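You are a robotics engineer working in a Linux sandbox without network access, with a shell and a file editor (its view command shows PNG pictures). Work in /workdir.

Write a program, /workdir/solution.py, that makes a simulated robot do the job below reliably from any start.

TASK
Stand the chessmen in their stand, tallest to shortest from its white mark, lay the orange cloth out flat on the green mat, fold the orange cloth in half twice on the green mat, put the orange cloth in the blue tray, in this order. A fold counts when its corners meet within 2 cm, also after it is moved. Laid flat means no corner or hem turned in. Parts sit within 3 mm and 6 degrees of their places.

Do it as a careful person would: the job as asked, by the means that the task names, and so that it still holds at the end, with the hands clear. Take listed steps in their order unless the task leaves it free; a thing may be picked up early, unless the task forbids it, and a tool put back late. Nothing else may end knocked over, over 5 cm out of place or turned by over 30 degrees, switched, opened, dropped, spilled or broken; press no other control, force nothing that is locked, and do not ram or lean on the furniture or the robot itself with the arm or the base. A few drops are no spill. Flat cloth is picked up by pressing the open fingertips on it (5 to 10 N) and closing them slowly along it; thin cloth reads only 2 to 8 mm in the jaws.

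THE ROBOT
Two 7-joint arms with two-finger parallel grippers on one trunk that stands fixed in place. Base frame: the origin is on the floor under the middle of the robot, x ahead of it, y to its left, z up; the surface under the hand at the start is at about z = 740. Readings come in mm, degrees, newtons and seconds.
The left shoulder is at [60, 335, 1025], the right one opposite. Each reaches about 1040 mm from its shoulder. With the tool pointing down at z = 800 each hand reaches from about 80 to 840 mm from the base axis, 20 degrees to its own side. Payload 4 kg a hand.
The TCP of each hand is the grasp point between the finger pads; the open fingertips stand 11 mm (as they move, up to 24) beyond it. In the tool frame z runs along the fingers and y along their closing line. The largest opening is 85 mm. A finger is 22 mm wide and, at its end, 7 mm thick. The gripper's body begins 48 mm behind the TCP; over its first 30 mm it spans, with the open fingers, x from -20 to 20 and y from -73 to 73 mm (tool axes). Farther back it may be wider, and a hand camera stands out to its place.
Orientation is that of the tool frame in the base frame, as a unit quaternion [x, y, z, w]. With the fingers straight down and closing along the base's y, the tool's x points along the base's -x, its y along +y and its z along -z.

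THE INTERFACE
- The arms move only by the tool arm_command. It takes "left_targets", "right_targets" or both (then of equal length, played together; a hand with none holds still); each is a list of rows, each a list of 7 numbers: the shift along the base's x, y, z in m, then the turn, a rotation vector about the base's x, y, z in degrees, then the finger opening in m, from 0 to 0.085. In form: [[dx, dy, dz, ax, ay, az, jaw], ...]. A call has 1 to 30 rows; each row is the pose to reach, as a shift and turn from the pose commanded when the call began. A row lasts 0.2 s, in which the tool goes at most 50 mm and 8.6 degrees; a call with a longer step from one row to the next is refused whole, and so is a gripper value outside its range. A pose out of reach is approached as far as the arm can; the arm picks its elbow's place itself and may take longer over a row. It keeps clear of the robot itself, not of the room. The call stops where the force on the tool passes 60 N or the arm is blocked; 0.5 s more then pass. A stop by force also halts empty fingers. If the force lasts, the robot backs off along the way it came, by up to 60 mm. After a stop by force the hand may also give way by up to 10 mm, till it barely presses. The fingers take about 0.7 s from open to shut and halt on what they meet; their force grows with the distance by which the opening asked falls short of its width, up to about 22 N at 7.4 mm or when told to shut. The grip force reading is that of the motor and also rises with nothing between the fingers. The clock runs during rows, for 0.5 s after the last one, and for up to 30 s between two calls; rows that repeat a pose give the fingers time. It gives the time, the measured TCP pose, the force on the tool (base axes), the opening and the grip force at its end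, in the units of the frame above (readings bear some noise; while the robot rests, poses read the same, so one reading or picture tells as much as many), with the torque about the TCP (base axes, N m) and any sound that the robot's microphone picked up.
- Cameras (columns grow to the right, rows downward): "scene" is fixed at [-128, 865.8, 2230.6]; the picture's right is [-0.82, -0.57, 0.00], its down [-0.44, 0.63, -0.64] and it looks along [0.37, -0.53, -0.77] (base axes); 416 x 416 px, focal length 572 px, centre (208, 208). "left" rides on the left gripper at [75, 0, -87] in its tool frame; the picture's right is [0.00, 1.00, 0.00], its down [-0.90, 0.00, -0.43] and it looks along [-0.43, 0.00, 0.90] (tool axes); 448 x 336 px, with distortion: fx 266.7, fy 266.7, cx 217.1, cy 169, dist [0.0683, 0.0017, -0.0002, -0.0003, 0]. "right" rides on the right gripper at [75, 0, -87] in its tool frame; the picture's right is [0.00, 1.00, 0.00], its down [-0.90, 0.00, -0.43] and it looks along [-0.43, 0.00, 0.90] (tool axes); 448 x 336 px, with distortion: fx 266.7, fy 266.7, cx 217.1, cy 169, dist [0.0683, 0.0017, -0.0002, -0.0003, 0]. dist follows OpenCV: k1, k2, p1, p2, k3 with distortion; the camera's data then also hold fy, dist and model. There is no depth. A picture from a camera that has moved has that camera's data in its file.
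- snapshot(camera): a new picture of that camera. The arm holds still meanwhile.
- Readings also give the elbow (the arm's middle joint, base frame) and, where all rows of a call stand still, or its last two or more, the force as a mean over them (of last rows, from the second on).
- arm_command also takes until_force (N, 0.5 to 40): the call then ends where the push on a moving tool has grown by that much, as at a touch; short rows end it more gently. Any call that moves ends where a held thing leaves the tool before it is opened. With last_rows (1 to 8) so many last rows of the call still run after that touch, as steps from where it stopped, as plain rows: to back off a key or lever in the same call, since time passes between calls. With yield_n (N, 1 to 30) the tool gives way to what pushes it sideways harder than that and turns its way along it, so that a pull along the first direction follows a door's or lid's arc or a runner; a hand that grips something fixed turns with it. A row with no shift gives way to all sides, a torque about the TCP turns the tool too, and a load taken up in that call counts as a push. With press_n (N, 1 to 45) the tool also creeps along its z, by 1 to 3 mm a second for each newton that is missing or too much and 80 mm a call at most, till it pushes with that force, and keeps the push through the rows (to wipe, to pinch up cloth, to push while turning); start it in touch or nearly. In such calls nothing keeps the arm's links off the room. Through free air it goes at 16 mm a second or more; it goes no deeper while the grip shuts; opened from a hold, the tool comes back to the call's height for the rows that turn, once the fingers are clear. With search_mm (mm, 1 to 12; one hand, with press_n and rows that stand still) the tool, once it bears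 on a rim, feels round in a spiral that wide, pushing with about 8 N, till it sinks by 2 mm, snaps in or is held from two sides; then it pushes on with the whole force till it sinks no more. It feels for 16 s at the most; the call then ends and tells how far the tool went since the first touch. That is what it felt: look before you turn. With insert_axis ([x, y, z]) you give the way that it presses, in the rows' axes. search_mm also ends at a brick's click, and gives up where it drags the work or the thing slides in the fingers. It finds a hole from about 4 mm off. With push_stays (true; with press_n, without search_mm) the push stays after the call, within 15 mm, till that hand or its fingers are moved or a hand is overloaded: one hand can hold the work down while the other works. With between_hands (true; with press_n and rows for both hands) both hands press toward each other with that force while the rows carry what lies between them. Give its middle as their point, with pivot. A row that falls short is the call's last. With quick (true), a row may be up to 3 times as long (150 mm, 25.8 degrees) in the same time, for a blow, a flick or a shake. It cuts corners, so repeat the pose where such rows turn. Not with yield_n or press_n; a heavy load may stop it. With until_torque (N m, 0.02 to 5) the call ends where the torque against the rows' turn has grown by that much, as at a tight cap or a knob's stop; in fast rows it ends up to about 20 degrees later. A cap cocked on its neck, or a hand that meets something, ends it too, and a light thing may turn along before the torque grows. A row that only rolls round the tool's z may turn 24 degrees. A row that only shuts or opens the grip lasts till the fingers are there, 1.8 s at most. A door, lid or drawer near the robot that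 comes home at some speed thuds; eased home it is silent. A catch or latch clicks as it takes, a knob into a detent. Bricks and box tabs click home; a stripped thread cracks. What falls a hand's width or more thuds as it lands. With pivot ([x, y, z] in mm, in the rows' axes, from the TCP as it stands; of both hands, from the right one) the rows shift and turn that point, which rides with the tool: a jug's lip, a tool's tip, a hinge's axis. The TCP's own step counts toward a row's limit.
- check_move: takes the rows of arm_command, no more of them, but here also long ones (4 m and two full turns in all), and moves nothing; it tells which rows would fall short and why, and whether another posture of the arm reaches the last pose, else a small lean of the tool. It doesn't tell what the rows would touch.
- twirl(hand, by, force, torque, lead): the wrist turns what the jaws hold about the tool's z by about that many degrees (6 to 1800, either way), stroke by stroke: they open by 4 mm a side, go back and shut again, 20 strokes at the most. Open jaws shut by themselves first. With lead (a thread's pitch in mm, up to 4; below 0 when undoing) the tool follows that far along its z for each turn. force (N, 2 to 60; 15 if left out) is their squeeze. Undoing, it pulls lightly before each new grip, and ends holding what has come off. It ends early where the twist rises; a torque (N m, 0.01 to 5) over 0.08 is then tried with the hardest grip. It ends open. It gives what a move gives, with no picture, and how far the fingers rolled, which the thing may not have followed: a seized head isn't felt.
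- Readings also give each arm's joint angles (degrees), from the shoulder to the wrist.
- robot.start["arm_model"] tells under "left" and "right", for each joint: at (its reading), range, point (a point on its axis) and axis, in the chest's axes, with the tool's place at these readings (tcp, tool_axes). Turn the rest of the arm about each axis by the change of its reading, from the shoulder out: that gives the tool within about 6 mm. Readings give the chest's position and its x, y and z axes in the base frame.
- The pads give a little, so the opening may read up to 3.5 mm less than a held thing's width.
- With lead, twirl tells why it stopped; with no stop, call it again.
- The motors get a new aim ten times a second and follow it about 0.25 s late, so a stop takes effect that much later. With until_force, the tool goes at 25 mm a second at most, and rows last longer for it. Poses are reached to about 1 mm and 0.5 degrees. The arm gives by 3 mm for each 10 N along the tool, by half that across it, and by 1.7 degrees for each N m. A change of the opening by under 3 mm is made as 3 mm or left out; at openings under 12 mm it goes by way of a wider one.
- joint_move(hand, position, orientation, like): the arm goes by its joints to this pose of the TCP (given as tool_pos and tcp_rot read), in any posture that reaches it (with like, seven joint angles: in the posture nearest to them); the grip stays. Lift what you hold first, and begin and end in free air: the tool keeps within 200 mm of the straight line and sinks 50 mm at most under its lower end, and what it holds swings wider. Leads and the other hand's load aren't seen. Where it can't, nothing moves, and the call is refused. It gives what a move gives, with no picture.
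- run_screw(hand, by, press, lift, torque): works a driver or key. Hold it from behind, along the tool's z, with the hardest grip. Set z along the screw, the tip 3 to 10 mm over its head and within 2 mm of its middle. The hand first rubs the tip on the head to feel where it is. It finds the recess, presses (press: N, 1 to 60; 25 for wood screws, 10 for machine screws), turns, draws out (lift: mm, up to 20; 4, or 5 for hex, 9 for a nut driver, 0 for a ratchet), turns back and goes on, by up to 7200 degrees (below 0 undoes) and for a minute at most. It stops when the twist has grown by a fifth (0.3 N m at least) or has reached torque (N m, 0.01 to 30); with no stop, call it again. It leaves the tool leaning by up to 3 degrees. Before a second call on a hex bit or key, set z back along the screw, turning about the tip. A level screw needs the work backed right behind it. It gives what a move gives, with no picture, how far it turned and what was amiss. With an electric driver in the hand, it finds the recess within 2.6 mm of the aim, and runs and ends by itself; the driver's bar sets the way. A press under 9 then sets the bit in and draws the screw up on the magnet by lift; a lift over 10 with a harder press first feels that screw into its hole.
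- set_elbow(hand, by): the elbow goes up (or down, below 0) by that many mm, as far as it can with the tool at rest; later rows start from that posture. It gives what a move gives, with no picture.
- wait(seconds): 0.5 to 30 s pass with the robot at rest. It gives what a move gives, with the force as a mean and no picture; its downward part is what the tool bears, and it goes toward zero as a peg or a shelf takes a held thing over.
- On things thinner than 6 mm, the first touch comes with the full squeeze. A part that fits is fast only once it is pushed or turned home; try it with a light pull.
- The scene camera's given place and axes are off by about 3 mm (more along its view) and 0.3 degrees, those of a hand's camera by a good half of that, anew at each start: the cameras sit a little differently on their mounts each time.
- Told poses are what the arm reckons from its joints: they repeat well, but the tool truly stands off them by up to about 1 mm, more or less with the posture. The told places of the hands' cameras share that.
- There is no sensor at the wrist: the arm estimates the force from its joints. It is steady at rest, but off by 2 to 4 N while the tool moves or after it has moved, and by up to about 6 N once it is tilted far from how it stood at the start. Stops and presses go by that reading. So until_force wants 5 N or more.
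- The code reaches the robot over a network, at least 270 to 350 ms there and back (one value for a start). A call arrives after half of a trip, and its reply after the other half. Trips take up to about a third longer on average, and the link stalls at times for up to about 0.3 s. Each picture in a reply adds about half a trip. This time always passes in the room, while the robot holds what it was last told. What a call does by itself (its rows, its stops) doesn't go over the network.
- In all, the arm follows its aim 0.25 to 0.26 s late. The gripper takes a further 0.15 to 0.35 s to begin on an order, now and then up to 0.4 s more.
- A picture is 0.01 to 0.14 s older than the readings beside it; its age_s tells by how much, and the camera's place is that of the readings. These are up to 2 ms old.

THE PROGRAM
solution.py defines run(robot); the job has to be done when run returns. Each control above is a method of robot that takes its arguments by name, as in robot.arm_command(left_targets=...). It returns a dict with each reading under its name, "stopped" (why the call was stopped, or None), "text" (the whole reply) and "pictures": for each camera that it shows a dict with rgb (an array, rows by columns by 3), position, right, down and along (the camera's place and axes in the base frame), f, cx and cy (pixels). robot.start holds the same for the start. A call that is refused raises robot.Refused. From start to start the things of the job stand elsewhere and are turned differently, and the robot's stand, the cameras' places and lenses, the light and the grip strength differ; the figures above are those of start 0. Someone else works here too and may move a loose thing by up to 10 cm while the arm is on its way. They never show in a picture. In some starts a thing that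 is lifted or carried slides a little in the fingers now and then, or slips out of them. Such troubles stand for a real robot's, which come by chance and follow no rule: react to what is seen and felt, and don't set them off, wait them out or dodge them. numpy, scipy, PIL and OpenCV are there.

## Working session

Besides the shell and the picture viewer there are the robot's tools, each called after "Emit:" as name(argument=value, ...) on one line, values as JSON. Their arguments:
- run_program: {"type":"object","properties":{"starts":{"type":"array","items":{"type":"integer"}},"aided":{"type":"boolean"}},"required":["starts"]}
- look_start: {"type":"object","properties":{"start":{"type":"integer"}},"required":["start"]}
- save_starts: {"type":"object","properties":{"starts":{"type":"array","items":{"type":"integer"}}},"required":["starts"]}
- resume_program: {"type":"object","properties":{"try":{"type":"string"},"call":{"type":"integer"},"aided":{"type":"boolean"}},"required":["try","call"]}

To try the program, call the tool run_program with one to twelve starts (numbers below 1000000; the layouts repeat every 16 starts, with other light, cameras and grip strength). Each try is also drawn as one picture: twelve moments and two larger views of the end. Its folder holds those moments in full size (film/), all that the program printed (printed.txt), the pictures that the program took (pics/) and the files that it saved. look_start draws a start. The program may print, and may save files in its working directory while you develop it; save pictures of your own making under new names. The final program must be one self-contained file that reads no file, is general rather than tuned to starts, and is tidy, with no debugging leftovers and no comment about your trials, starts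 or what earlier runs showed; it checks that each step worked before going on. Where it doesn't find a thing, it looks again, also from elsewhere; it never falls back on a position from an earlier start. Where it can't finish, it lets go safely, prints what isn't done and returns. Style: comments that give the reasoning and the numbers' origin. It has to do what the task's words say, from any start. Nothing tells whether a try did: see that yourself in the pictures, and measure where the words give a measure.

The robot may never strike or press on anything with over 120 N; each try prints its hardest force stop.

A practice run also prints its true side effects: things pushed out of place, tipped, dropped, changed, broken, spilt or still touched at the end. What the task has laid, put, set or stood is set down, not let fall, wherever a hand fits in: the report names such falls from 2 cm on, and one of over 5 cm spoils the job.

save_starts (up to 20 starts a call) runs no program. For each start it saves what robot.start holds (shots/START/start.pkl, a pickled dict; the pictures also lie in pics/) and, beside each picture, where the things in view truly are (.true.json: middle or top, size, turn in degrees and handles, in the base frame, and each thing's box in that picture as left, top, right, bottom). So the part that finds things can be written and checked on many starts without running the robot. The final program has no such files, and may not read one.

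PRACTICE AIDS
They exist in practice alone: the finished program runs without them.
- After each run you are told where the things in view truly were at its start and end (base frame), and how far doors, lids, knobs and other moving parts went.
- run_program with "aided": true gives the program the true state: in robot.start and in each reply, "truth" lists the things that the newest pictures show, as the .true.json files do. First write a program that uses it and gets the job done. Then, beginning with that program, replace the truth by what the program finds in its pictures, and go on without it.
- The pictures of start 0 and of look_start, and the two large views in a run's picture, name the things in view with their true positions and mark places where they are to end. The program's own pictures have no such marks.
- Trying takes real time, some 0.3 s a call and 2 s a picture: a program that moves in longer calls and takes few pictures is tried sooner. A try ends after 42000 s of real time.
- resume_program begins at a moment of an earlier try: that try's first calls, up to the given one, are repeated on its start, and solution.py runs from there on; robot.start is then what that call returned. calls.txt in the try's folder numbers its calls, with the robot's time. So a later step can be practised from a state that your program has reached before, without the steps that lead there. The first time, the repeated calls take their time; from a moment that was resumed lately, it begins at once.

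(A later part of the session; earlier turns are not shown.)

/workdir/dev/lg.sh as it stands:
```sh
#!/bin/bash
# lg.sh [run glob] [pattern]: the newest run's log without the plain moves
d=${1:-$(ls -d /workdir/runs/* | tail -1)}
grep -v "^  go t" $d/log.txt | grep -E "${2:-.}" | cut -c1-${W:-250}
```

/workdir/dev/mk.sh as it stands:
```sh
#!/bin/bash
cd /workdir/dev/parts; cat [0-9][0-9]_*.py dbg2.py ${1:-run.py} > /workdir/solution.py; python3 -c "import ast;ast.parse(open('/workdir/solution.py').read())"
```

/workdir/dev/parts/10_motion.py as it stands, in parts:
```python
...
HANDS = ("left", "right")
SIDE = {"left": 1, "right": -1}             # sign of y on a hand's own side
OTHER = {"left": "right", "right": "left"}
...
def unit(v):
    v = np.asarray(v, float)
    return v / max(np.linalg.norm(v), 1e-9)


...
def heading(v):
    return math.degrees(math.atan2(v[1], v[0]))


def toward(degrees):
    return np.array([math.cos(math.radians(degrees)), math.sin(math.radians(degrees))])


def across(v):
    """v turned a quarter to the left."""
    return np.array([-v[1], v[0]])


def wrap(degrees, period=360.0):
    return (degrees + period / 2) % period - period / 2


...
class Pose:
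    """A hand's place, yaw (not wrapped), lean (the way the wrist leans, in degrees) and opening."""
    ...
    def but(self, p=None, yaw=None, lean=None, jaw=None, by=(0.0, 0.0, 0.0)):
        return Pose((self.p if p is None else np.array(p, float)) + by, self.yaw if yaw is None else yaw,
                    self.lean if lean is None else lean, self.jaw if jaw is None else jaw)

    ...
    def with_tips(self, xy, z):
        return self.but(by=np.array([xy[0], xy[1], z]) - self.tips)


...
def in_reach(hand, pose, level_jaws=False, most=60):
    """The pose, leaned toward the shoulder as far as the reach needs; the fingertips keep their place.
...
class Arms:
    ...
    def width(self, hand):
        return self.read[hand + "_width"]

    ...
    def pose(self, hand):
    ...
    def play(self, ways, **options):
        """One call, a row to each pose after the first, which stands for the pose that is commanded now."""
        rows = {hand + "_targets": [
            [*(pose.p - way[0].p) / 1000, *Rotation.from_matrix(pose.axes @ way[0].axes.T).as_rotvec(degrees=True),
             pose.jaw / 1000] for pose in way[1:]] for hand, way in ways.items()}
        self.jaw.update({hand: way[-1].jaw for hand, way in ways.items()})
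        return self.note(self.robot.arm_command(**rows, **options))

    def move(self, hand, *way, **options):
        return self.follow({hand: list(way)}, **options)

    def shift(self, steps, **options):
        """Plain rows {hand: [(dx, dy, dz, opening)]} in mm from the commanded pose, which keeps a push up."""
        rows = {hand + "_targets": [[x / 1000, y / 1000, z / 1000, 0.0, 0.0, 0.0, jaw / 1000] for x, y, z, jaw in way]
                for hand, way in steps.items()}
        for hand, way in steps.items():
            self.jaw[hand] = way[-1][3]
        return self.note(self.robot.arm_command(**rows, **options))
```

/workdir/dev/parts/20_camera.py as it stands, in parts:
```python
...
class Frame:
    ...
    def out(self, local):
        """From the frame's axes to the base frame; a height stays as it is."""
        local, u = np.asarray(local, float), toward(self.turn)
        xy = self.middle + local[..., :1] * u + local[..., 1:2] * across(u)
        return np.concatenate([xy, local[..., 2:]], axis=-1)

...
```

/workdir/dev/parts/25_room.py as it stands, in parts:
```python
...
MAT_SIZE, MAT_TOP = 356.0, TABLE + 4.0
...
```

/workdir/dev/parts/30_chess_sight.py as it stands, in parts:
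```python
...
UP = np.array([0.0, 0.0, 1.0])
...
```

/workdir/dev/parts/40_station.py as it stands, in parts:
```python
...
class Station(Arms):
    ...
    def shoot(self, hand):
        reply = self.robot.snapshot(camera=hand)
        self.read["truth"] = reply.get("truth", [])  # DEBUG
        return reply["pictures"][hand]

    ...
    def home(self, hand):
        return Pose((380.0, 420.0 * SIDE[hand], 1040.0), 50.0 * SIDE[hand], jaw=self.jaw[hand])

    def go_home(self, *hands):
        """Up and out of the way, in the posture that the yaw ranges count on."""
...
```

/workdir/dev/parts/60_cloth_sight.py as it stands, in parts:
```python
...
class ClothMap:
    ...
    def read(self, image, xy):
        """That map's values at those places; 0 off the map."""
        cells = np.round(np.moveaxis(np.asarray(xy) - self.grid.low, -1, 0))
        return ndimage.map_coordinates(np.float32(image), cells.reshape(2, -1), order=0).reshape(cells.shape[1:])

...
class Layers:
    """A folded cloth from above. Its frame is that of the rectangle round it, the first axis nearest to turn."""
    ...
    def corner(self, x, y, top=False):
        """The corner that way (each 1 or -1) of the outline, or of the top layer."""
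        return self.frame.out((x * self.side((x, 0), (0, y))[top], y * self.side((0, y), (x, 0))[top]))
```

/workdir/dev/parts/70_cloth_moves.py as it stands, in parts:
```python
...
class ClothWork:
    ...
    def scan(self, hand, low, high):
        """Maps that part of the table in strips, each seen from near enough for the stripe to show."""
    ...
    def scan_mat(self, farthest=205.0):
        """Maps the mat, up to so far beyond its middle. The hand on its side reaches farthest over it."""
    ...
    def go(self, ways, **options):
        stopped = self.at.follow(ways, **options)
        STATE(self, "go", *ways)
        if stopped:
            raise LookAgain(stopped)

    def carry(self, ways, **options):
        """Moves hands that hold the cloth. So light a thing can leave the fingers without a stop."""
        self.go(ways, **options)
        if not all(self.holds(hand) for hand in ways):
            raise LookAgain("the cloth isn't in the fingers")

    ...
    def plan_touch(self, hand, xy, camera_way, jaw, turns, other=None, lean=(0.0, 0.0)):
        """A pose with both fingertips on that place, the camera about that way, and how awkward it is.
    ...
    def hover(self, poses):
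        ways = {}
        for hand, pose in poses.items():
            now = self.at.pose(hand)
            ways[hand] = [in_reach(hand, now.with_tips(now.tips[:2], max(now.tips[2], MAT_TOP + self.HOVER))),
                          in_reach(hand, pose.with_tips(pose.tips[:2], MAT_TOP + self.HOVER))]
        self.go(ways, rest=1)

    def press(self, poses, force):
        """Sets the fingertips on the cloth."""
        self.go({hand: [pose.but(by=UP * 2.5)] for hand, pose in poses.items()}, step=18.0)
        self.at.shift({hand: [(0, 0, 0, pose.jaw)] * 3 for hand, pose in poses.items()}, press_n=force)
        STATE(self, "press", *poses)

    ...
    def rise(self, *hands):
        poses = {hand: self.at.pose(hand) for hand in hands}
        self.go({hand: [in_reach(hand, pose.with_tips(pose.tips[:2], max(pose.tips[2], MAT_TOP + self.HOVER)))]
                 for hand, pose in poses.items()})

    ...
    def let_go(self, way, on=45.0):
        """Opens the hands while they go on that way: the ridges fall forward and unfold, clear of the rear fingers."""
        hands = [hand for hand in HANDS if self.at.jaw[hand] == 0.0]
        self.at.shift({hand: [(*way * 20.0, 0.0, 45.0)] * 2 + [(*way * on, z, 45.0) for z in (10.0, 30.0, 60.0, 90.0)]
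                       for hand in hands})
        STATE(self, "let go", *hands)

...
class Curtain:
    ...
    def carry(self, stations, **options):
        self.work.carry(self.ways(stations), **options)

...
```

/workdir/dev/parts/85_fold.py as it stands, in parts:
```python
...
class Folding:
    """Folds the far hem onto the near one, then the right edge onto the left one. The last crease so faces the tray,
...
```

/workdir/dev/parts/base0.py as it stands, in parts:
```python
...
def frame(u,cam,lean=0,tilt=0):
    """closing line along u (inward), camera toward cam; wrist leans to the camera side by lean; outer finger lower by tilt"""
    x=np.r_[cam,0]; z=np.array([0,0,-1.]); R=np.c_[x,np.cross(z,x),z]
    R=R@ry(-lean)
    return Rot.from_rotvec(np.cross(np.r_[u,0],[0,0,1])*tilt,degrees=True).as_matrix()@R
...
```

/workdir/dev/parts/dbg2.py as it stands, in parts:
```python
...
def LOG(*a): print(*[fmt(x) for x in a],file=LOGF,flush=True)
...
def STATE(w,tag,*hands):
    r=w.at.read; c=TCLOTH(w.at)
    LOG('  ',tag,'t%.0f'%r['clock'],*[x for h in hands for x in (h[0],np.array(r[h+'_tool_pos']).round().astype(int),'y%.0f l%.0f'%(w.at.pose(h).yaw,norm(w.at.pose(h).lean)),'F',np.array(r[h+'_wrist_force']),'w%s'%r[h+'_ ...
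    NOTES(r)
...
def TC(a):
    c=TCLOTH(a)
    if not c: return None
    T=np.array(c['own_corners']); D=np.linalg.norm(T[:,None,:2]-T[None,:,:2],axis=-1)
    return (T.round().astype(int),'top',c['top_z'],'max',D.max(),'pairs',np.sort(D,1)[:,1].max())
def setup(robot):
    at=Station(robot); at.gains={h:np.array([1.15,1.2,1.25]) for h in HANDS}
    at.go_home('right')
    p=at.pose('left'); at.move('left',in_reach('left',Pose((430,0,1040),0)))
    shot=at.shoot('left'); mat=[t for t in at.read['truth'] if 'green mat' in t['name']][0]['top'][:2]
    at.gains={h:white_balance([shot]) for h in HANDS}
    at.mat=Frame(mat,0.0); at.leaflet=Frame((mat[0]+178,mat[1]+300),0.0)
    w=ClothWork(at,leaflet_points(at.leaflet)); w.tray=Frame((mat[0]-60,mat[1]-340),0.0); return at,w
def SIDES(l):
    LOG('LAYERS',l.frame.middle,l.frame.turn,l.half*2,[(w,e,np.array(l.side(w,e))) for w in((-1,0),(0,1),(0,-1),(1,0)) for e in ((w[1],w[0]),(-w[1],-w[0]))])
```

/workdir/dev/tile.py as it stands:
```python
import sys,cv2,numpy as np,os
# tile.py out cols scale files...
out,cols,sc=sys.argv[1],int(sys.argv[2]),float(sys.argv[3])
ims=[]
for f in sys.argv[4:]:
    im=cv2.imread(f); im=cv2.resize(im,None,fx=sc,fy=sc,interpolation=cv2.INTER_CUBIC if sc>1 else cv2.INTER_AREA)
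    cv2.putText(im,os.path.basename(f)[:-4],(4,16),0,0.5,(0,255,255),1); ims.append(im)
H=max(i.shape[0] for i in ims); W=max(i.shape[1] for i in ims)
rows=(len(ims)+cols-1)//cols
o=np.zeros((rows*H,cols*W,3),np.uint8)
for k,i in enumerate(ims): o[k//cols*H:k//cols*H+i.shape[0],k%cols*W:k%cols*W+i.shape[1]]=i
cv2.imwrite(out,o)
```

View /workdir/dev/v.png

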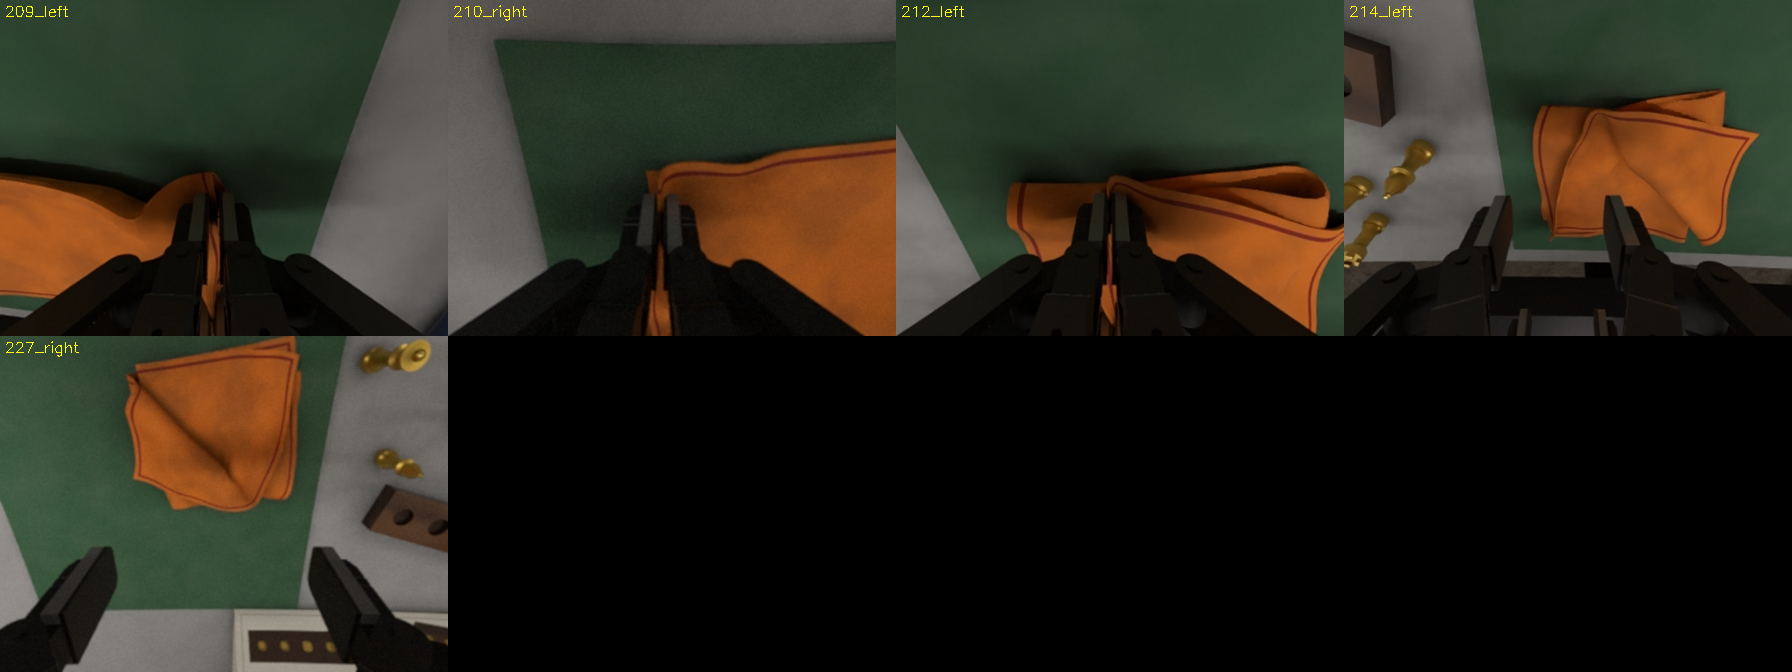

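```bash
cd /workdir && cat > dev/parts/e6.py <<'E'
def rolled(pose, axis, angle):
    axes=Rotation.from_rotvec(np.append(axis,0)*angle,degrees=True).as_matrix()@pose.axes
    up=-axes[:,2]; lean=unit(up[:2])*math.degrees(math.acos(np.clip(up[2],-1,1)))
    level=Pose((0,0,0),0.0,lean).axes.T@axes
    return pose.but(lean=lean,yaw=pose.yaw+wrap(-heading(level[:2,0])-pose.yaw))
def run(robot):
    at,w=setup(robot); f=Folding(w)
    half=Layers(w.scan_mat(70.0), at.mat.turn)
    DEPTH,JAW,LEAN,ROLL,SHORT=22.0,70.0,22.0,40.0,30.0
    u=toward(half.frame.turn); way=across(u)
    tips=[half.corner(-1,-1)+way*4,half.corner(1,-1)+way*4]; goals=[half.corner(-1,1),half.corner(1,1)]
    hands=HANDS; poses={}; ends={}
    for hand,tip,goal,s in zip(hands,tips,goals,(1,-1)):
        d=unit(way+s*u)
        poses[hand],c=w.plan_touch(hand,tip+d*DEPTH,-d,JAW,{0:0.0},poses.get(hands[0],at.home(hands[1])),-d*LEAN); LOG(hand,c,tip)
        ends[hand]=goal+s*u*DEPTH*0.707-way*SHORT
    at.go_home(*HANDS)
    w.go({hand:[in_reach(hand,pose.but(by=(0.0,150.0*SIDE[hand],170.0)))] for hand,pose in poses.items()})
    w.hover(poses); w.press(poses,7.0)
    def T(tag): at.shoot('left'); at.shoot('right'); LOG(tag,TC(at))
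    T('PRESSED')
    jaws=[*np.arange(JAW,11.0,-5.0),0,0,0,0]
    at.play({h:[p]+[p.but(jaw=a).with_tips(p.tips[:2],p.tips[2]).but(jaw=b) for a,b in zip(jaws,jaws[1:])] for h,p in poses.items()})
    STATE(w,'shut',*HANDS); T('SHUT')
    def arc(st):
        w.carry({h:[in_reach(h,rolled(p.but(jaw=0.0),u,-ROLL*part).with_tips(p.tips[:2]+(ends[h]-p.tips[:2])*part,MAT_TOP+z)) for part,z in st] for h,p in poses.items()},step=25.0,rest=1)
    arc(((0.05,22.0),(0.4,106.0),(0.6,106.0))); T('MID')
    arc(((0.93,31.0),(1.0,10.0))); T('OVER')
    w.let_go(way,35.0); T('FOLD2')
    w.go({hand:[in_reach(hand,at.pose(hand).but(by=(0.0,120.0*SIDE[hand],80.0)))] for hand in HANDS})
    at.go_home('left')
    SIDES(Layers(w.scan("right", half.frame.out((0.0, 73.0)) - 75.0, half.frame.out((0.0, 73.0)) + 75.0), at.mat.turn))
E
bash dev/mk.sh e6.py && python3 dev/undef.py
```

```text
(no output)
```

Emit:
resume_program(try="039_start2", call=157, aided=true)

```text
start 2: the program ran to its end; ended at 414 s after 34 calls; force stops 0; side effects: none; picture: runs/041_start2/film.png
truly, at the start (base frame, mm): walnut display stand middle [564.0, 392.0, 750.0], turned -107.0 degrees; brass king middle [429.0, 331.0, 780.0], turned -112.0 degrees; brass queen middle [379.0, 227.0, 775.0], turned -27.0 degrees; brass bishop middle [470.0, 264.0, 770.0], turned 26.0 degrees; brass rook middle [381.0, 334.0, 765.0], turned -32.0 degrees; brass pawn middle [333.0, 231.0, 761.0], turned 56.0 degrees; brass pawn middle [425.0, 479.0, 761.0], turned -101.0 degrees; orange cloth middle [726.0, -320.0, 758.0], its own corners [[649.0, -272.0, 743.0], [640.0, -360.0, 753.0], [825.0, -323.0, 743.0], [736.0, -219.0, 743.0]], 32% lying open; green mat top [512.0, 20.0, 744.0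], turned 90.0 degrees; blue tray top [431.0, -339.0, 744.0], turned 94.0 degrees; blue tray middle [431.0, -339.0, 752.0], turned -86.0 degrees; chessmen leaflet middle [786.0, 320.0, 873.0], turned -90.0 degrees
truly, at the end (base frame, mm): walnut display stand middle [564.0, 392.0, 750.0], turned -107.0 degrees; brass king middle [429.0, 331.0, 780.0], turned -112.0 degrees; brass queen middle [404.0, 256.0, 750.0], turned -39.0 degrees; brass bishop middle [470.0, 264.0, 770.0], turned 26.0 degrees; brass rook middle [381.0, 334.0, 765.0], turned -32.0 degrees; brass pawn middle [333.0, 231.0, 761.0], turned 56.0 degrees; brass pawn middle [425.0, 479.0, 761.0], turned -101.0 degrees; orange cloth middle [441.0, 109.0, 753.0], its own corners [[360.0, 176.0, 745.0], [383.0, 167.0, 745.0], [464.0, 30.0, 764.0], [372.0, 164.0, 764.0]], 23% lying open; green mat top [512.0, 20.0, 744.0], turned 90.0 degrees; blue tray top [431.0, -339.0, 744.0], turned 94.0 degrees; chessmen leaflet middle [786.0, 320.0, 873.0], turned -90.0 degrees
```

```bash
cd /workdir && dev/lg.sh; R=$(ls -d runs/* | tail -1); python3 dev/tile.py dev/v.png 4 1.0 $(ls $R/pics/*.png | tail -11)
```

```text
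MAP 1 scan t329 open 0.51 [[[375 155] 0.99 F e2] [[384 -143] 0.99 F e6]] | [[[375 157 747] [385 163 745] [384 -131 745] [383 -137 758]] 762.00 0.53]
left 2.20 [382.3 -135.3]
right 2.69 [529.2 -134.4]
  press t347 l [395 -124 763] y46 l22 F [-2.5 0.4 7.4] w70.5 r [517 -122 763] y-224 l22 F [0. -1.5 3.7] w70.5
PRESSED [[[375 157 747] [385 163 745] [384 -131 745] [383 -137 759]] top 762.00 max 300.01 pairs 11.66]
  shut t378 l [393 -124 771] y46 l22 F [-3.2 5.1 8. ] w5.7 r [518 -124 771] y-224 l22 F [-1.6 -0.1 5.1] w2.4
SHUT [[[368 145 746] [386 158 745] [385 -130 745] [382 -133 745]] top 772.00 max 291.03 pairs 22.20]
MID [[[368 145 747] [386 158 745] [498 -28 745] [384 16 838]] top 862.00 max 217.12 pairs 122.20]
OVER [[[369 151 748] [386 158 745] [479 14 763] [382 111 756]] top 795.00 max 175.70 pairs 137.18]
  let go t390 l [385 172 786] y51 l28 F [-0.4 0.3 0.5] w45.6 r [511 158 782] y-229 l14 F [0.5 -0.1 2.5] w45.3
 > right hand out of reach, approached as far as the arm can: row 3 (row 3: joint 4 at its end (1 is at the shoulder); short by 13.0 mm and 0.0 degrees)
FOLD2 [[[360 176 745] [383 167 745] [464 30 764] [372 164 764]] top 790.00 max 179.25 pairs 159.15]
MAP 2 scan t413 open 0.24 [[[357 176] 0.99 F e3] [[469 25] 0.99 F e7] [[371 168] 0.74  e4] [[375 78] 0.73  e86] [[376 104] 0.53  e60]] | [[[360 176 745] [383 167 745] [464 30 764] [372 164 764]] 790.00 0.23]
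LAYERS [440.9 101.1] 0.00 [164. 150.] [[[-1 0] [0 -1] [75.5 66. ]] [[-1 0] [0 1] [81.5 70. ]] [[0 1] [1 0] [73.5 49. ]] [[0 1] [-1 0] [75.5 65. ]] [[0 -1] [-1 0] [67.5 nan]] [[0 -1] [1 0] [44. nan]] [[1 0] [0 1] [77. 77.]] [[1 0] [0 -1] [52. 48.]]]
```

View /workdir/dev/v.png

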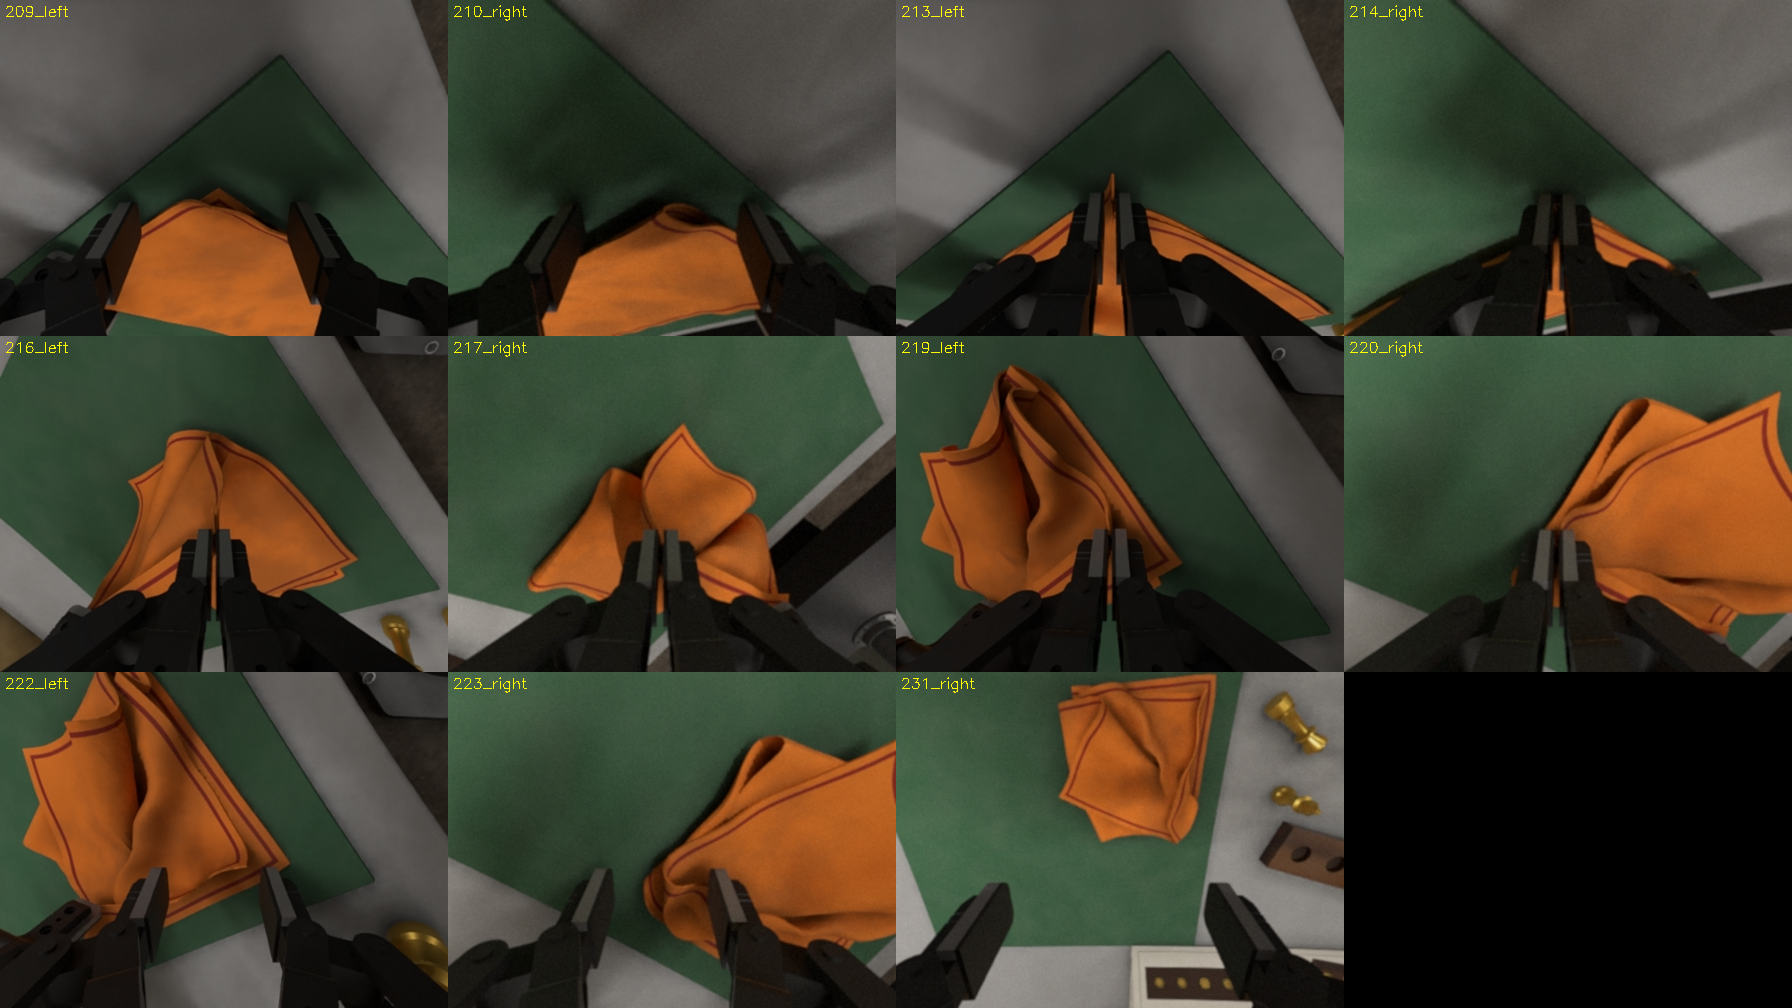

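```bash
cd /workdir && cp dev/parts/e6.py dev/parts/e6a.py && cat > dev/parts/e6.py <<'E'
def run(robot):
    at,w=setup(robot); f=Folding(w)
    half=Layers(w.scan_mat(70.0), at.mat.turn)
    def T(tag): at.shoot('right'); LOG(tag,TC(at))
    def side(tag):
        at.move('right',in_reach('right',Pose((470,-230,800),-90,(0,-45),14.0)),rest=1); T(tag)
        at.move('right',in_reach('right',Pose((470,-200,880),-90,(0,0),14.0)))
    at.go_home('left'); at.move('right',Pose((470,-200,900),-90,(0,0),14.0)); side('before')
    for y in (-128,-108,-88,-68):
        p=Pose((0,0,0),-90,(0,0),14.0).with_tips((520,y),MAT_TOP+1)
        at.move('right',p.but(by=UP*30)); w.press({'right':p},15.0); at.shift({'right':[(0,0,0,14.0)]*8},press_n=15.0); STATE(w,'p','right'); at.move('right',p.but(by=UP*30)); T('pressed')
    w.rise('right'); side('after')
E
bash dev/mk.sh e6.py && python3 dev/undef.py
```

```text
(no output)
```

Emit:
resume_program(try="039_start2", call=157, aided=true)

```text
start 2: the program ran to its end; ended at 381 s after 40 calls; force stops 0; side effects: none; picture: runs/042_start2/film.png
truly, at the start (base frame, mm): walnut display stand middle [564.0, 392.0, 750.0], turned -107.0 degrees; brass king middle [429.0, 331.0, 780.0], turned -112.0 degrees; brass queen middle [379.0, 227.0, 775.0], turned -27.0 degrees; brass bishop middle [470.0, 264.0, 770.0], turned 26.0 degrees; brass rook middle [381.0, 334.0, 765.0], turned -32.0 degrees; brass pawn middle [333.0, 231.0, 761.0], turned 56.0 degrees; brass pawn middle [425.0, 479.0, 761.0], turned -101.0 degrees; orange cloth middle [726.0, -320.0, 758.0], its own corners [[649.0, -272.0, 743.0], [640.0, -360.0, 753.0], [825.0, -323.0, 743.0], [736.0, -219.0, 743.0]], 32% lying open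; green mat top [512.0, 20.0, 744.0], turned 90.0 degrees; blue tray top [431.0, -339.0, 744.0], turned 94.0 degrees; blue tray middle [431.0, -339.0, 752.0], turned -86.0 degrees; chessmen leaflet middle [786.0, 320.0, 873.0], turned -90.0 degrees
truly, at the end (base frame, mm): walnut display stand middle [564.0, 392.0, 750.0], turned -107.0 degrees; brass king middle [429.0, 331.0, 780.0], turned -112.0 degrees; brass queen middle [379.0, 227.0, 775.0], turned -27.0 degrees; brass bishop middle [470.0, 264.0, 770.0], turned 26.0 degrees; brass rook middle [381.0, 334.0, 765.0], turned -32.0 degrees; brass pawn middle [333.0, 231.0, 761.0], turned 56.0 degrees; brass pawn middle [425.0, 479.0, 761.0], turned -101.0 degrees; orange cloth middle [449.0, 13.0, 747.0], its own corners [[375.0, 157.0, 747.0], [385.0, 163.0, 745.0], [384.0, -131.0, 745.0], [383.0, -137.0, 758.0]], 53% lying open; green mat top [512.0, 20.0, 744.0], turned 90.0 degrees; blue tray top [431.0, -339.0, 744.0], turned 94.0 degrees; blue tray middle [431.0, -339.0, 752.0], turned -86.0 degrees
```

```bash
cd /workdir && dev/lg.sh; R=$(ls -d runs/* | tail -1); python3 dev/tile.py dev/v.png 3 1.3 $(ls $R/pics/*.png | tail -6)
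```

```text
MAP 1 scan t329 open 0.51 [[[375 155] 0.99 F e2] [[384 -143] 0.99 F e6]] | [[[375 157 747] [385 163 745] [384 -131 745] [383 -137 758]] 762.00 0.53]
before [[[375 157 747] [385 163 745] [384 -131 745] [383 -137 758]] top 762.00 max 300.01 pairs 11.66]
  press t346 r [520 -128 770] y-90 l0 F [-2.1 -1.4 14. ] w14.4
  p t349 r [520 -128 770] y-90 l0 F [-2.9 -1.8 14.7] w14.4
pressed [[[375 157 747] [385 163 745] [384 -131 745] [383 -137 758]] top 762.00 max 300.01 pairs 11.66]
  press t354 r [520 -108 770] y-90 l0 F [-1.7 -1. 15.1] w14.4
  p t357 r [520 -108 770] y-90 l0 F [-1.7 -0.9 15.5] w14.4
pressed [[[375 157 747] [385 163 745] [384 -131 745] [383 -137 758]] top 762.00 max 300.01 pairs 11.66]
  press t363 r [520 -87 770] y-90 l0 F [-0.9 -1.1 13.7] w14.4
  p t365 r [520 -87 770] y-90 l0 F [-1. -1.1 14.2] w14.4
pressed [[[375 157 747] [385 163 745] [384 -131 745] [383 -137 758]] top 762.00 max 300.01 pairs 11.66]
  press t371 r [521 -67 770] y-90 l0 F [-1.9 0.6 14.2] w14.4
  p t373 r [521 -67 770] y-90 l0 F [-2.2 0.4 14.8] w14.4
pressed [[[375 157 747] [385 163 745] [384 -131 745] [383 -137 758]] top 762.00 max 300.01 pairs 11.66]
after [[[375 157 747] [385 163 745] [384 -131 745] [383 -137 758]] top 762.00 max 300.01 pairs 11.66]
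```

View /workdir/dev/v.png

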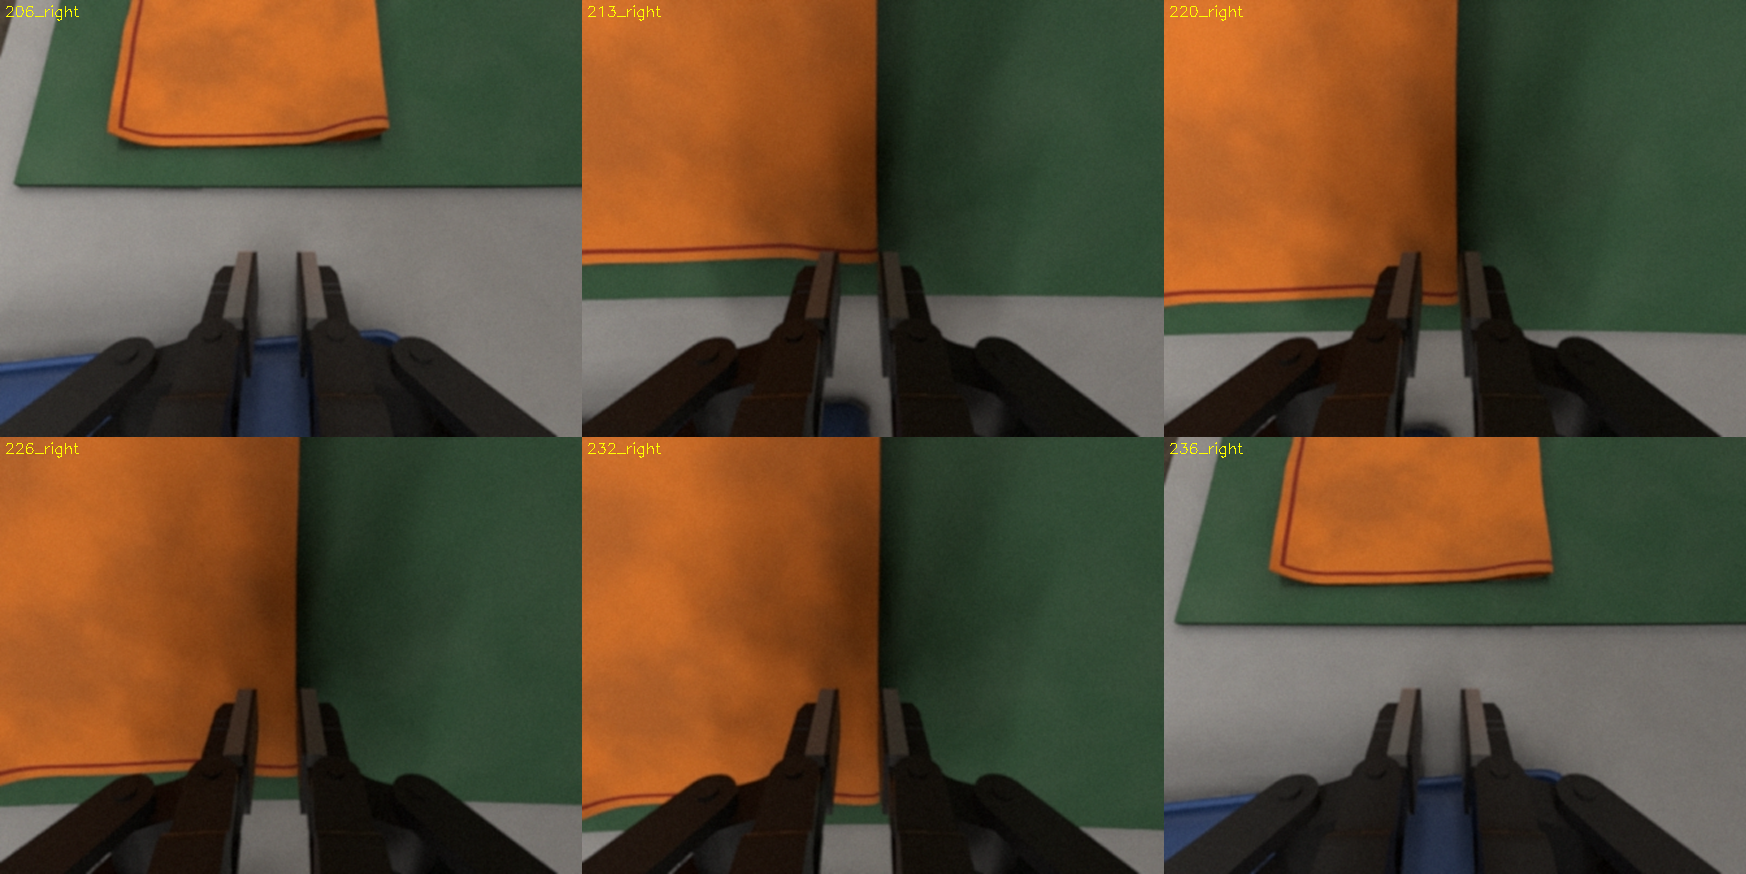

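```bash
cd /workdir && cat > dev/parts/e6.py <<'E'
def run(robot):
    at,w=setup(robot); f=Folding(w)
    def T(tag): at.shoot('right'); LOG(tag,'t%.0f'%at.read['clock'],TC(at))
    at.go_home('left'); at.move('right',Pose((470,-200,900),0,(0,0),14.0))
    for ys in ((-115,-71),(-27,17),(61,105),(149,)):
        way=[]
        for y in ys:
            p=in_reach('right',Pose((0,0,0),0,(0,0),14.0).with_tips((517,y),MAT_TOP-1))
            way+=[p.but(by=UP*28),p.but(by=UP*28),p.but(by=UP*10),p,p,p,p.but(by=UP*10),p.but(by=UP*28)]
        at.move('right',*way); T('pressed')
    w.rise('right')
    at.move('right',in_reach('right',Pose((470,-230,800),-90,(0,-45),14.0)),rest=1); T('side')
    at.move('right',in_reach('right',Pose((470,-200,900),-90,(0,0),14.0)))
    SIDES(Layers(w.scan_mat(70.0), at.mat.turn))
E
bash dev/mk.sh e6.py && python3 dev/undef.py
```

```text
(no output)
```

Emit:
resume_program(try="039_start2", call=157, aided=true)

```text
start 2: the program ran to its end; ended at 371 s after 22 calls; force stops 0; side effects: none; picture: runs/043_start2/film.png
truly, at the start (base frame, mm): walnut display stand middle [564.0, 392.0, 750.0], turned -107.0 degrees; brass king middle [429.0, 331.0, 780.0], turned -112.0 degrees; brass queen middle [379.0, 227.0, 775.0], turned -27.0 degrees; brass bishop middle [470.0, 264.0, 770.0], turned 26.0 degrees; brass rook middle [381.0, 334.0, 765.0], turned -32.0 degrees; brass pawn middle [333.0, 231.0, 761.0], turned 56.0 degrees; brass pawn middle [425.0, 479.0, 761.0], turned -101.0 degrees; orange cloth middle [726.0, -320.0, 758.0], its own corners [[649.0, -272.0, 743.0], [640.0, -360.0, 753.0], [825.0, -323.0, 743.0], [736.0, -219.0, 743.0]], 32% lying open; green mat top [512.0, 20.0, 744.0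], turned 90.0 degrees; blue tray top [431.0, -339.0, 744.0], turned 94.0 degrees; blue tray middle [431.0, -339.0, 752.0], turned -86.0 degrees; chessmen leaflet middle [786.0, 320.0, 873.0], turned -90.0 degrees
truly, at the end (base frame, mm): walnut display stand middle [564.0, 392.0, 750.0], turned -107.0 degrees; brass king middle [429.0, 331.0, 780.0], turned -112.0 degrees; brass queen middle [379.0, 227.0, 775.0], turned -27.0 degrees; brass bishop middle [470.0, 264.0, 770.0], turned 26.0 degrees; brass rook middle [381.0, 334.0, 765.0], turned -32.0 degrees; brass pawn middle [333.0, 231.0, 761.0], turned 56.0 degrees; brass pawn middle [425.0, 479.0, 761.0], turned -101.0 degrees; orange cloth middle [452.0, 14.0, 746.0], its own corners [[376.0, 156.0, 747.0], [385.0, 163.0, 745.0], [386.0, -132.0, 745.0], [389.0, -139.0, 758.0]], 52% lying open; green mat top [512.0, 20.0, 744.0], turned 90.0 degrees; blue tray top [431.0, -339.0, 744.0], turned 94.0 degrees; blue tray middle [431.0, -339.0, 752.0], turned -86.0 degrees; chessmen leaflet middle [786.0, 320.0, 873.0], turned -90.0 degrees
```

```bash
cd /workdir && dev/lg.sh; R=$(ls -d runs/* | tail -1); python3 dev/tile.py dev/v.png 3 1.2 $(ls $R/pics/*.png | tail -3)
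```

```text
pressed t336 [[[375 156 747] [385 163 745] [386 -132 745] [389 -139 758]] top 762.00 max 302.03 pairs 12.21]
pressed t342 [[[375 156 747] [385 163 745] [386 -132 745] [389 -139 758]] top 762.00 max 302.03 pairs 12.21]
pressed t346 [[[376 156 747] [385 163 745] [386 -132 745] [389 -139 758]] top 761.00 max 302.03 pairs 11.40]
pressed t350 [[[376 156 747] [385 163 745] [386 -132 745] [389 -139 758]] top 758.00 max 302.03 pairs 11.40]
side t355 [[[376 156 747] [385 163 745] [386 -132 745] [389 -139 758]] top 758.00 max 302.03 pairs 11.40]
MAP 1 scan t370 open 0.50 [[[377 154] 0.99 F e2] [[390 -145] 0.99 F e6] [[379 155] 0.35 F e3]] | [[[376 156 747] [385 163 745] [386 -132 745] [389 -139 758]] 758.00 0.52]
LAYERS [455.1 8. ] 1.37 [149.3 304.9] [[[-1 0] [0 -1] [71.2 70.7]] [[-1 0] [0 1] [73.7 73.7]] [[0 1] [1 0] [150. 149.5]] [[0 1] [-1 0] [152. 148.5]] [[0 -1] [-1 0] [147.5 147.5]] [[0 -1] [1 0] [145. 145.5]] [[1 0] [0 1] [74.2 nan]] [[1 0] [0 -1] [74.
```

View /workdir/dev/v.png

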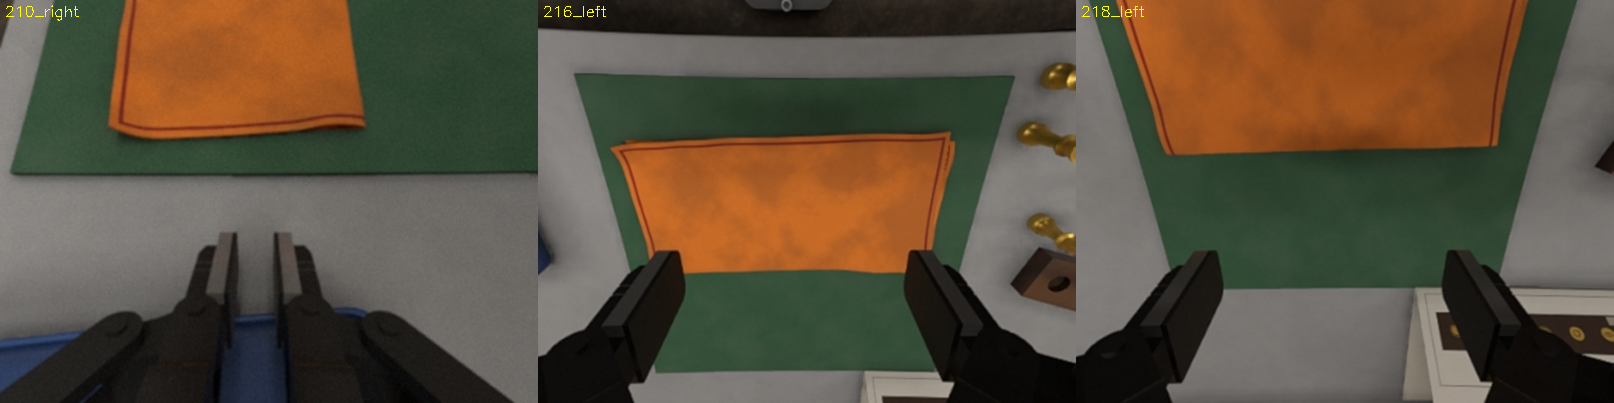

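```bash
cd /workdir && cat > dev/parts/e7.py <<'E'
def trial(at,w,hand,tip,kind,depth,jaw,force,side):
    def T(tag): at.shoot(hand); LOG(tag,kind,depth,jaw,force,'w',at.width(hand),'t%.0f'%at.read['clock'],TC(at))
    inw=np.array([0.0,-side]); u=np.array([1.0,0.0])
    if kind=='diag':
        d=unit(u+inw); pose,c=w.plan_touch(hand,tip+d*depth,d,jaw,{0:0.0,180:0.5},at.home(OTHER[hand]))
    else:
        pose,c=w.plan_touch(hand,tip+u*22+inw*depth,u,jaw,{0:0.0,180:0.0},at.home(OTHER[hand]))
    w.hover({hand:pose}); w.press({hand:pose},force)
    at.shift({hand:[(0,0,0,j) for j in (*np.arange(jaw-10,13,-12.0),0,0,0)]},press_n=force)
    T('shut')
    at.shift({hand:[(*inw*z*0.5,z,0.0) for z in (3,3,8,16,28,45,60,75,75)]}); T('LIFTED')
    at.shift({hand:[(*-inw*z*0.5,-z,0.0) for z in (20,40,60,68,68)]+[(*-inw*37,-68,45.0)]*3+[(*-inw*37,z,45.0) for z in (-40,0,20)]}); T('down')
    at.go_home(hand)
def run(robot):
    at,w=setup(robot); at.go_home('left')
    trial(at,w,'right',np.array([384.0,-133.0]),*RIGHT,-1)
    trial(at,w,'left',np.array([381.0,161.0]),*LEFT,1)
E
cat >> dev/parts/e7.py <<'E'
RIGHT,LEFT=('diag',25.0,76.0,7.0),('diag',32.0,50.0,7.0)
E
bash dev/mk.sh e7.py && python3 dev/undef.py
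```

```text
(no output)
```

Emit:
resume_program(try="039_start2", call=157, aided=true)

```text
start 2: the program crashed; ended at 329 s after 3 calls; force stops 0; side effects: none; picture: runs/044_start2/film.png
truly, at the start (base frame, mm): walnut display stand middle [564.0, 392.0, 750.0], turned -107.0 degrees; brass king middle [429.0, 331.0, 780.0], turned -112.0 degrees; brass queen middle [379.0, 227.0, 775.0], turned -27.0 degrees; brass bishop middle [470.0, 264.0, 770.0], turned 26.0 degrees; brass rook middle [381.0, 334.0, 765.0], turned -32.0 degrees; brass pawn middle [333.0, 231.0, 761.0], turned 56.0 degrees; brass pawn middle [425.0, 479.0, 761.0], turned -101.0 degrees; orange cloth middle [726.0, -320.0, 758.0], its own corners [[649.0, -272.0, 743.0], [640.0, -360.0, 753.0], [825.0, -323.0, 743.0], [736.0, -219.0, 743.0]], 32% lying open; green mat top [512.0, 20.0, 744.0], turned 90.0 degrees; blue tray top [431.0, -339.0, 744.0], turned 94.0 degrees; blue tray middle [431.0, -339.0, 752.0], turned -86.0 degrees; chessmen leaflet middle [786.0, 320.0, 873.0], turned -90.0 degrees
truly, at the end (base frame, mm): walnut display stand middle [564.0, 392.0, 750.0], turned -107.0 degrees; brass king middle [429.0, 331.0, 780.0], turned -112.0 degrees; brass queen middle [379.0, 227.0, 775.0], turned -27.0 degrees; brass bishop middle [470.0, 264.0, 770.0], turned 26.0 degrees; brass rook middle [381.0, 334.0, 765.0], turned -32.0 degrees; brass pawn middle [333.0, 231.0, 761.0], turned 56.0 degrees; brass pawn middle [425.0, 479.0, 761.0], turned -101.0 degrees; orange cloth middle [449.0, 14.0, 747.0], its own corners [[375.0, 157.0, 747.0], [385.0, 163.0, 745.0], [384.0, -131.0, 745.0], [383.0, -137.0, 758.0]], 53% lying open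; green mat top [512.0, 20.0, 744.0], turned 90.0 degrees; blue tray top [431.0, -339.0, 744.0], turned 94.0 degrees; blue tray middle [431.0, -339.0, 752.0], turned -86.0 degrees
Traceback (most recent call last):
  File "solution.py", line 1928, in run
    trial(at,w,'right',np.array([384.0,-133.0]),*RIGHT,-1)
    ~~~~~^^^^^^^^^^^^^^^^^^^^^^^^^^^^^^^^^^^^^^^^^^^^^^^^^
  File "solution.py", line 1917, in trial
    d=unit(u+inw); pose,c=w.plan_touch(hand,tip+d*depth,d,jaw,{0:0.0,180:0.5},at.home(OTHER[hand]))
                          ~~~~~~~~~~~~^^^^^^^^^^^^^^^^^^^^^^^^^^^^^^^^^^^^^^^^^^^^^^^^^^^^^^^^^^^^^
  File "solution.py", line 1424, in plan_touch
    obstacles, plans = self.obstacles(other or self.at.pose(OTHER[hand])), [(None, math.inf)]
                       ~~~~~~~~~~~~~~^^^^^^^^^^^^^^^^^^^^^^^^^^^^^^^^^^^^
  File "solution.py", line 1411, in obstacles
    limit = max(self.map.points[:, 0].max(initial=0.0), self.at.mat.middle[0] + MAT_SIZE) + 5.0
                ^^^^^^^^^^^^^^^
AttributeError: 'NoneType' object has no attribute 'points'
```

```bash
cd /workdir && dev/lg.sh "" "shut|LIFT|down"; sed -i '$d' dev/parts/e7.py; echo "RIGHT,LEFT=('edge',25.0,70.0,8.0),('edge',50.0,60.0,10.0)" >> dev/parts/e7.py; bash dev/mk.sh e7.py
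```

```text
(no output)
```

Emit:
resume_program(try="039_start2", call=157, aided=true)

```text
start 2: the program crashed; ended at 329 s after 3 calls; force stops 0; side effects: none; picture: runs/045_start2/film.png
truly, at the start (base frame, mm): walnut display stand middle [564.0, 392.0, 750.0], turned -107.0 degrees; brass king middle [429.0, 331.0, 780.0], turned -112.0 degrees; brass queen middle [379.0, 227.0, 775.0], turned -27.0 degrees; brass bishop middle [470.0, 264.0, 770.0], turned 26.0 degrees; brass rook middle [381.0, 334.0, 765.0], turned -32.0 degrees; brass pawn middle [333.0, 231.0, 761.0], turned 56.0 degrees; brass pawn middle [425.0, 479.0, 761.0], turned -101.0 degrees; orange cloth middle [726.0, -320.0, 758.0], its own corners [[649.0, -272.0, 743.0], [640.0, -360.0, 753.0], [825.0, -323.0, 743.0], [736.0, -219.0, 743.0]], 32% lying open; green mat top [512.0, 20.0, 744.0], turned 90.0 degrees; blue tray top [431.0, -339.0, 744.0], turned 94.0 degrees; blue tray middle [431.0, -339.0, 752.0], turned -86.0 degrees; chessmen leaflet middle [786.0, 320.0, 873.0], turned -90.0 degrees
truly, at the end (base frame, mm): walnut display stand middle [564.0, 392.0, 750.0], turned -107.0 degrees; brass king middle [429.0, 331.0, 780.0], turned -112.0 degrees; brass queen middle [379.0, 227.0, 775.0], turned -27.0 degrees; brass bishop middle [470.0, 264.0, 770.0], turned 26.0 degrees; brass rook middle [381.0, 334.0, 765.0], turned -32.0 degrees; brass pawn middle [333.0, 231.0, 761.0], turned 56.0 degrees; brass pawn middle [425.0, 479.0, 761.0], turned -101.0 degrees; orange cloth middle [449.0, 14.0, 747.0], its own corners [[375.0, 157.0, 747.0], [385.0, 163.0, 745.0], [384.0, -131.0, 745.0], [383.0, -137.0, 758.0]], 53% lying open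; green mat top [512.0, 20.0, 744.0], turned 90.0 degrees; blue tray top [431.0, -339.0, 744.0], turned 94.0 degrees; blue tray middle [431.0, -339.0, 752.0], turned -86.0 degrees
Traceback (most recent call last):
  File "solution.py", line 1928, in run
    trial(at,w,'right',np.array([384.0,-133.0]),*RIGHT,-1)
    ~~~~~^^^^^^^^^^^^^^^^^^^^^^^^^^^^^^^^^^^^^^^^^^^^^^^^^
  File "solution.py", line 1919, in trial
    pose,c=w.plan_touch(hand,tip+u*22+inw*depth,u,jaw,{0:0.0,180:0.0},at.home(OTHER[hand]))
           ~~~~~~~~~~~~^^^^^^^^^^^^^^^^^^^^^^^^^^^^^^^^^^^^^^^^^^^^^^^^^^^^^^^^^^^^^^^^^^^^
  File "solution.py", line 1424, in plan_touch
    obstacles, plans = self.obstacles(other or self.at.pose(OTHER[hand])), [(None, math.inf)]
                       ~~~~~~~~~~~~~~^^^^^^^^^^^^^^^^^^^^^^^^^^^^^^^^^^^^
  File "solution.py", line 1411, in obstacles
    limit = max(self.map.points[:, 0].max(initial=0.0), self.at.mat.middle[0] + MAT_SIZE) + 5.0
                ^^^^^^^^^^^^^^^
AttributeError: 'NoneType' object has no attribute 'points'
```

```bash
cd /workdir && dev/lg.sh "" "shut|LIFT|down"
```

```text
(no output)
```

```bash
cd /workdir && sed -i 's/w.tray=Frame((mat\[0\]-60,mat\[1\]-340),0.0); return at,w/w.tray=Frame((mat[0]-60,mat[1]-340),0.0); w.map=type("M",(),dict(points=np.zeros((0,2)))); return at,w/' dev/parts/dbg2.py; bash dev/mk.sh e7.py
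```

```text
(no output)
```

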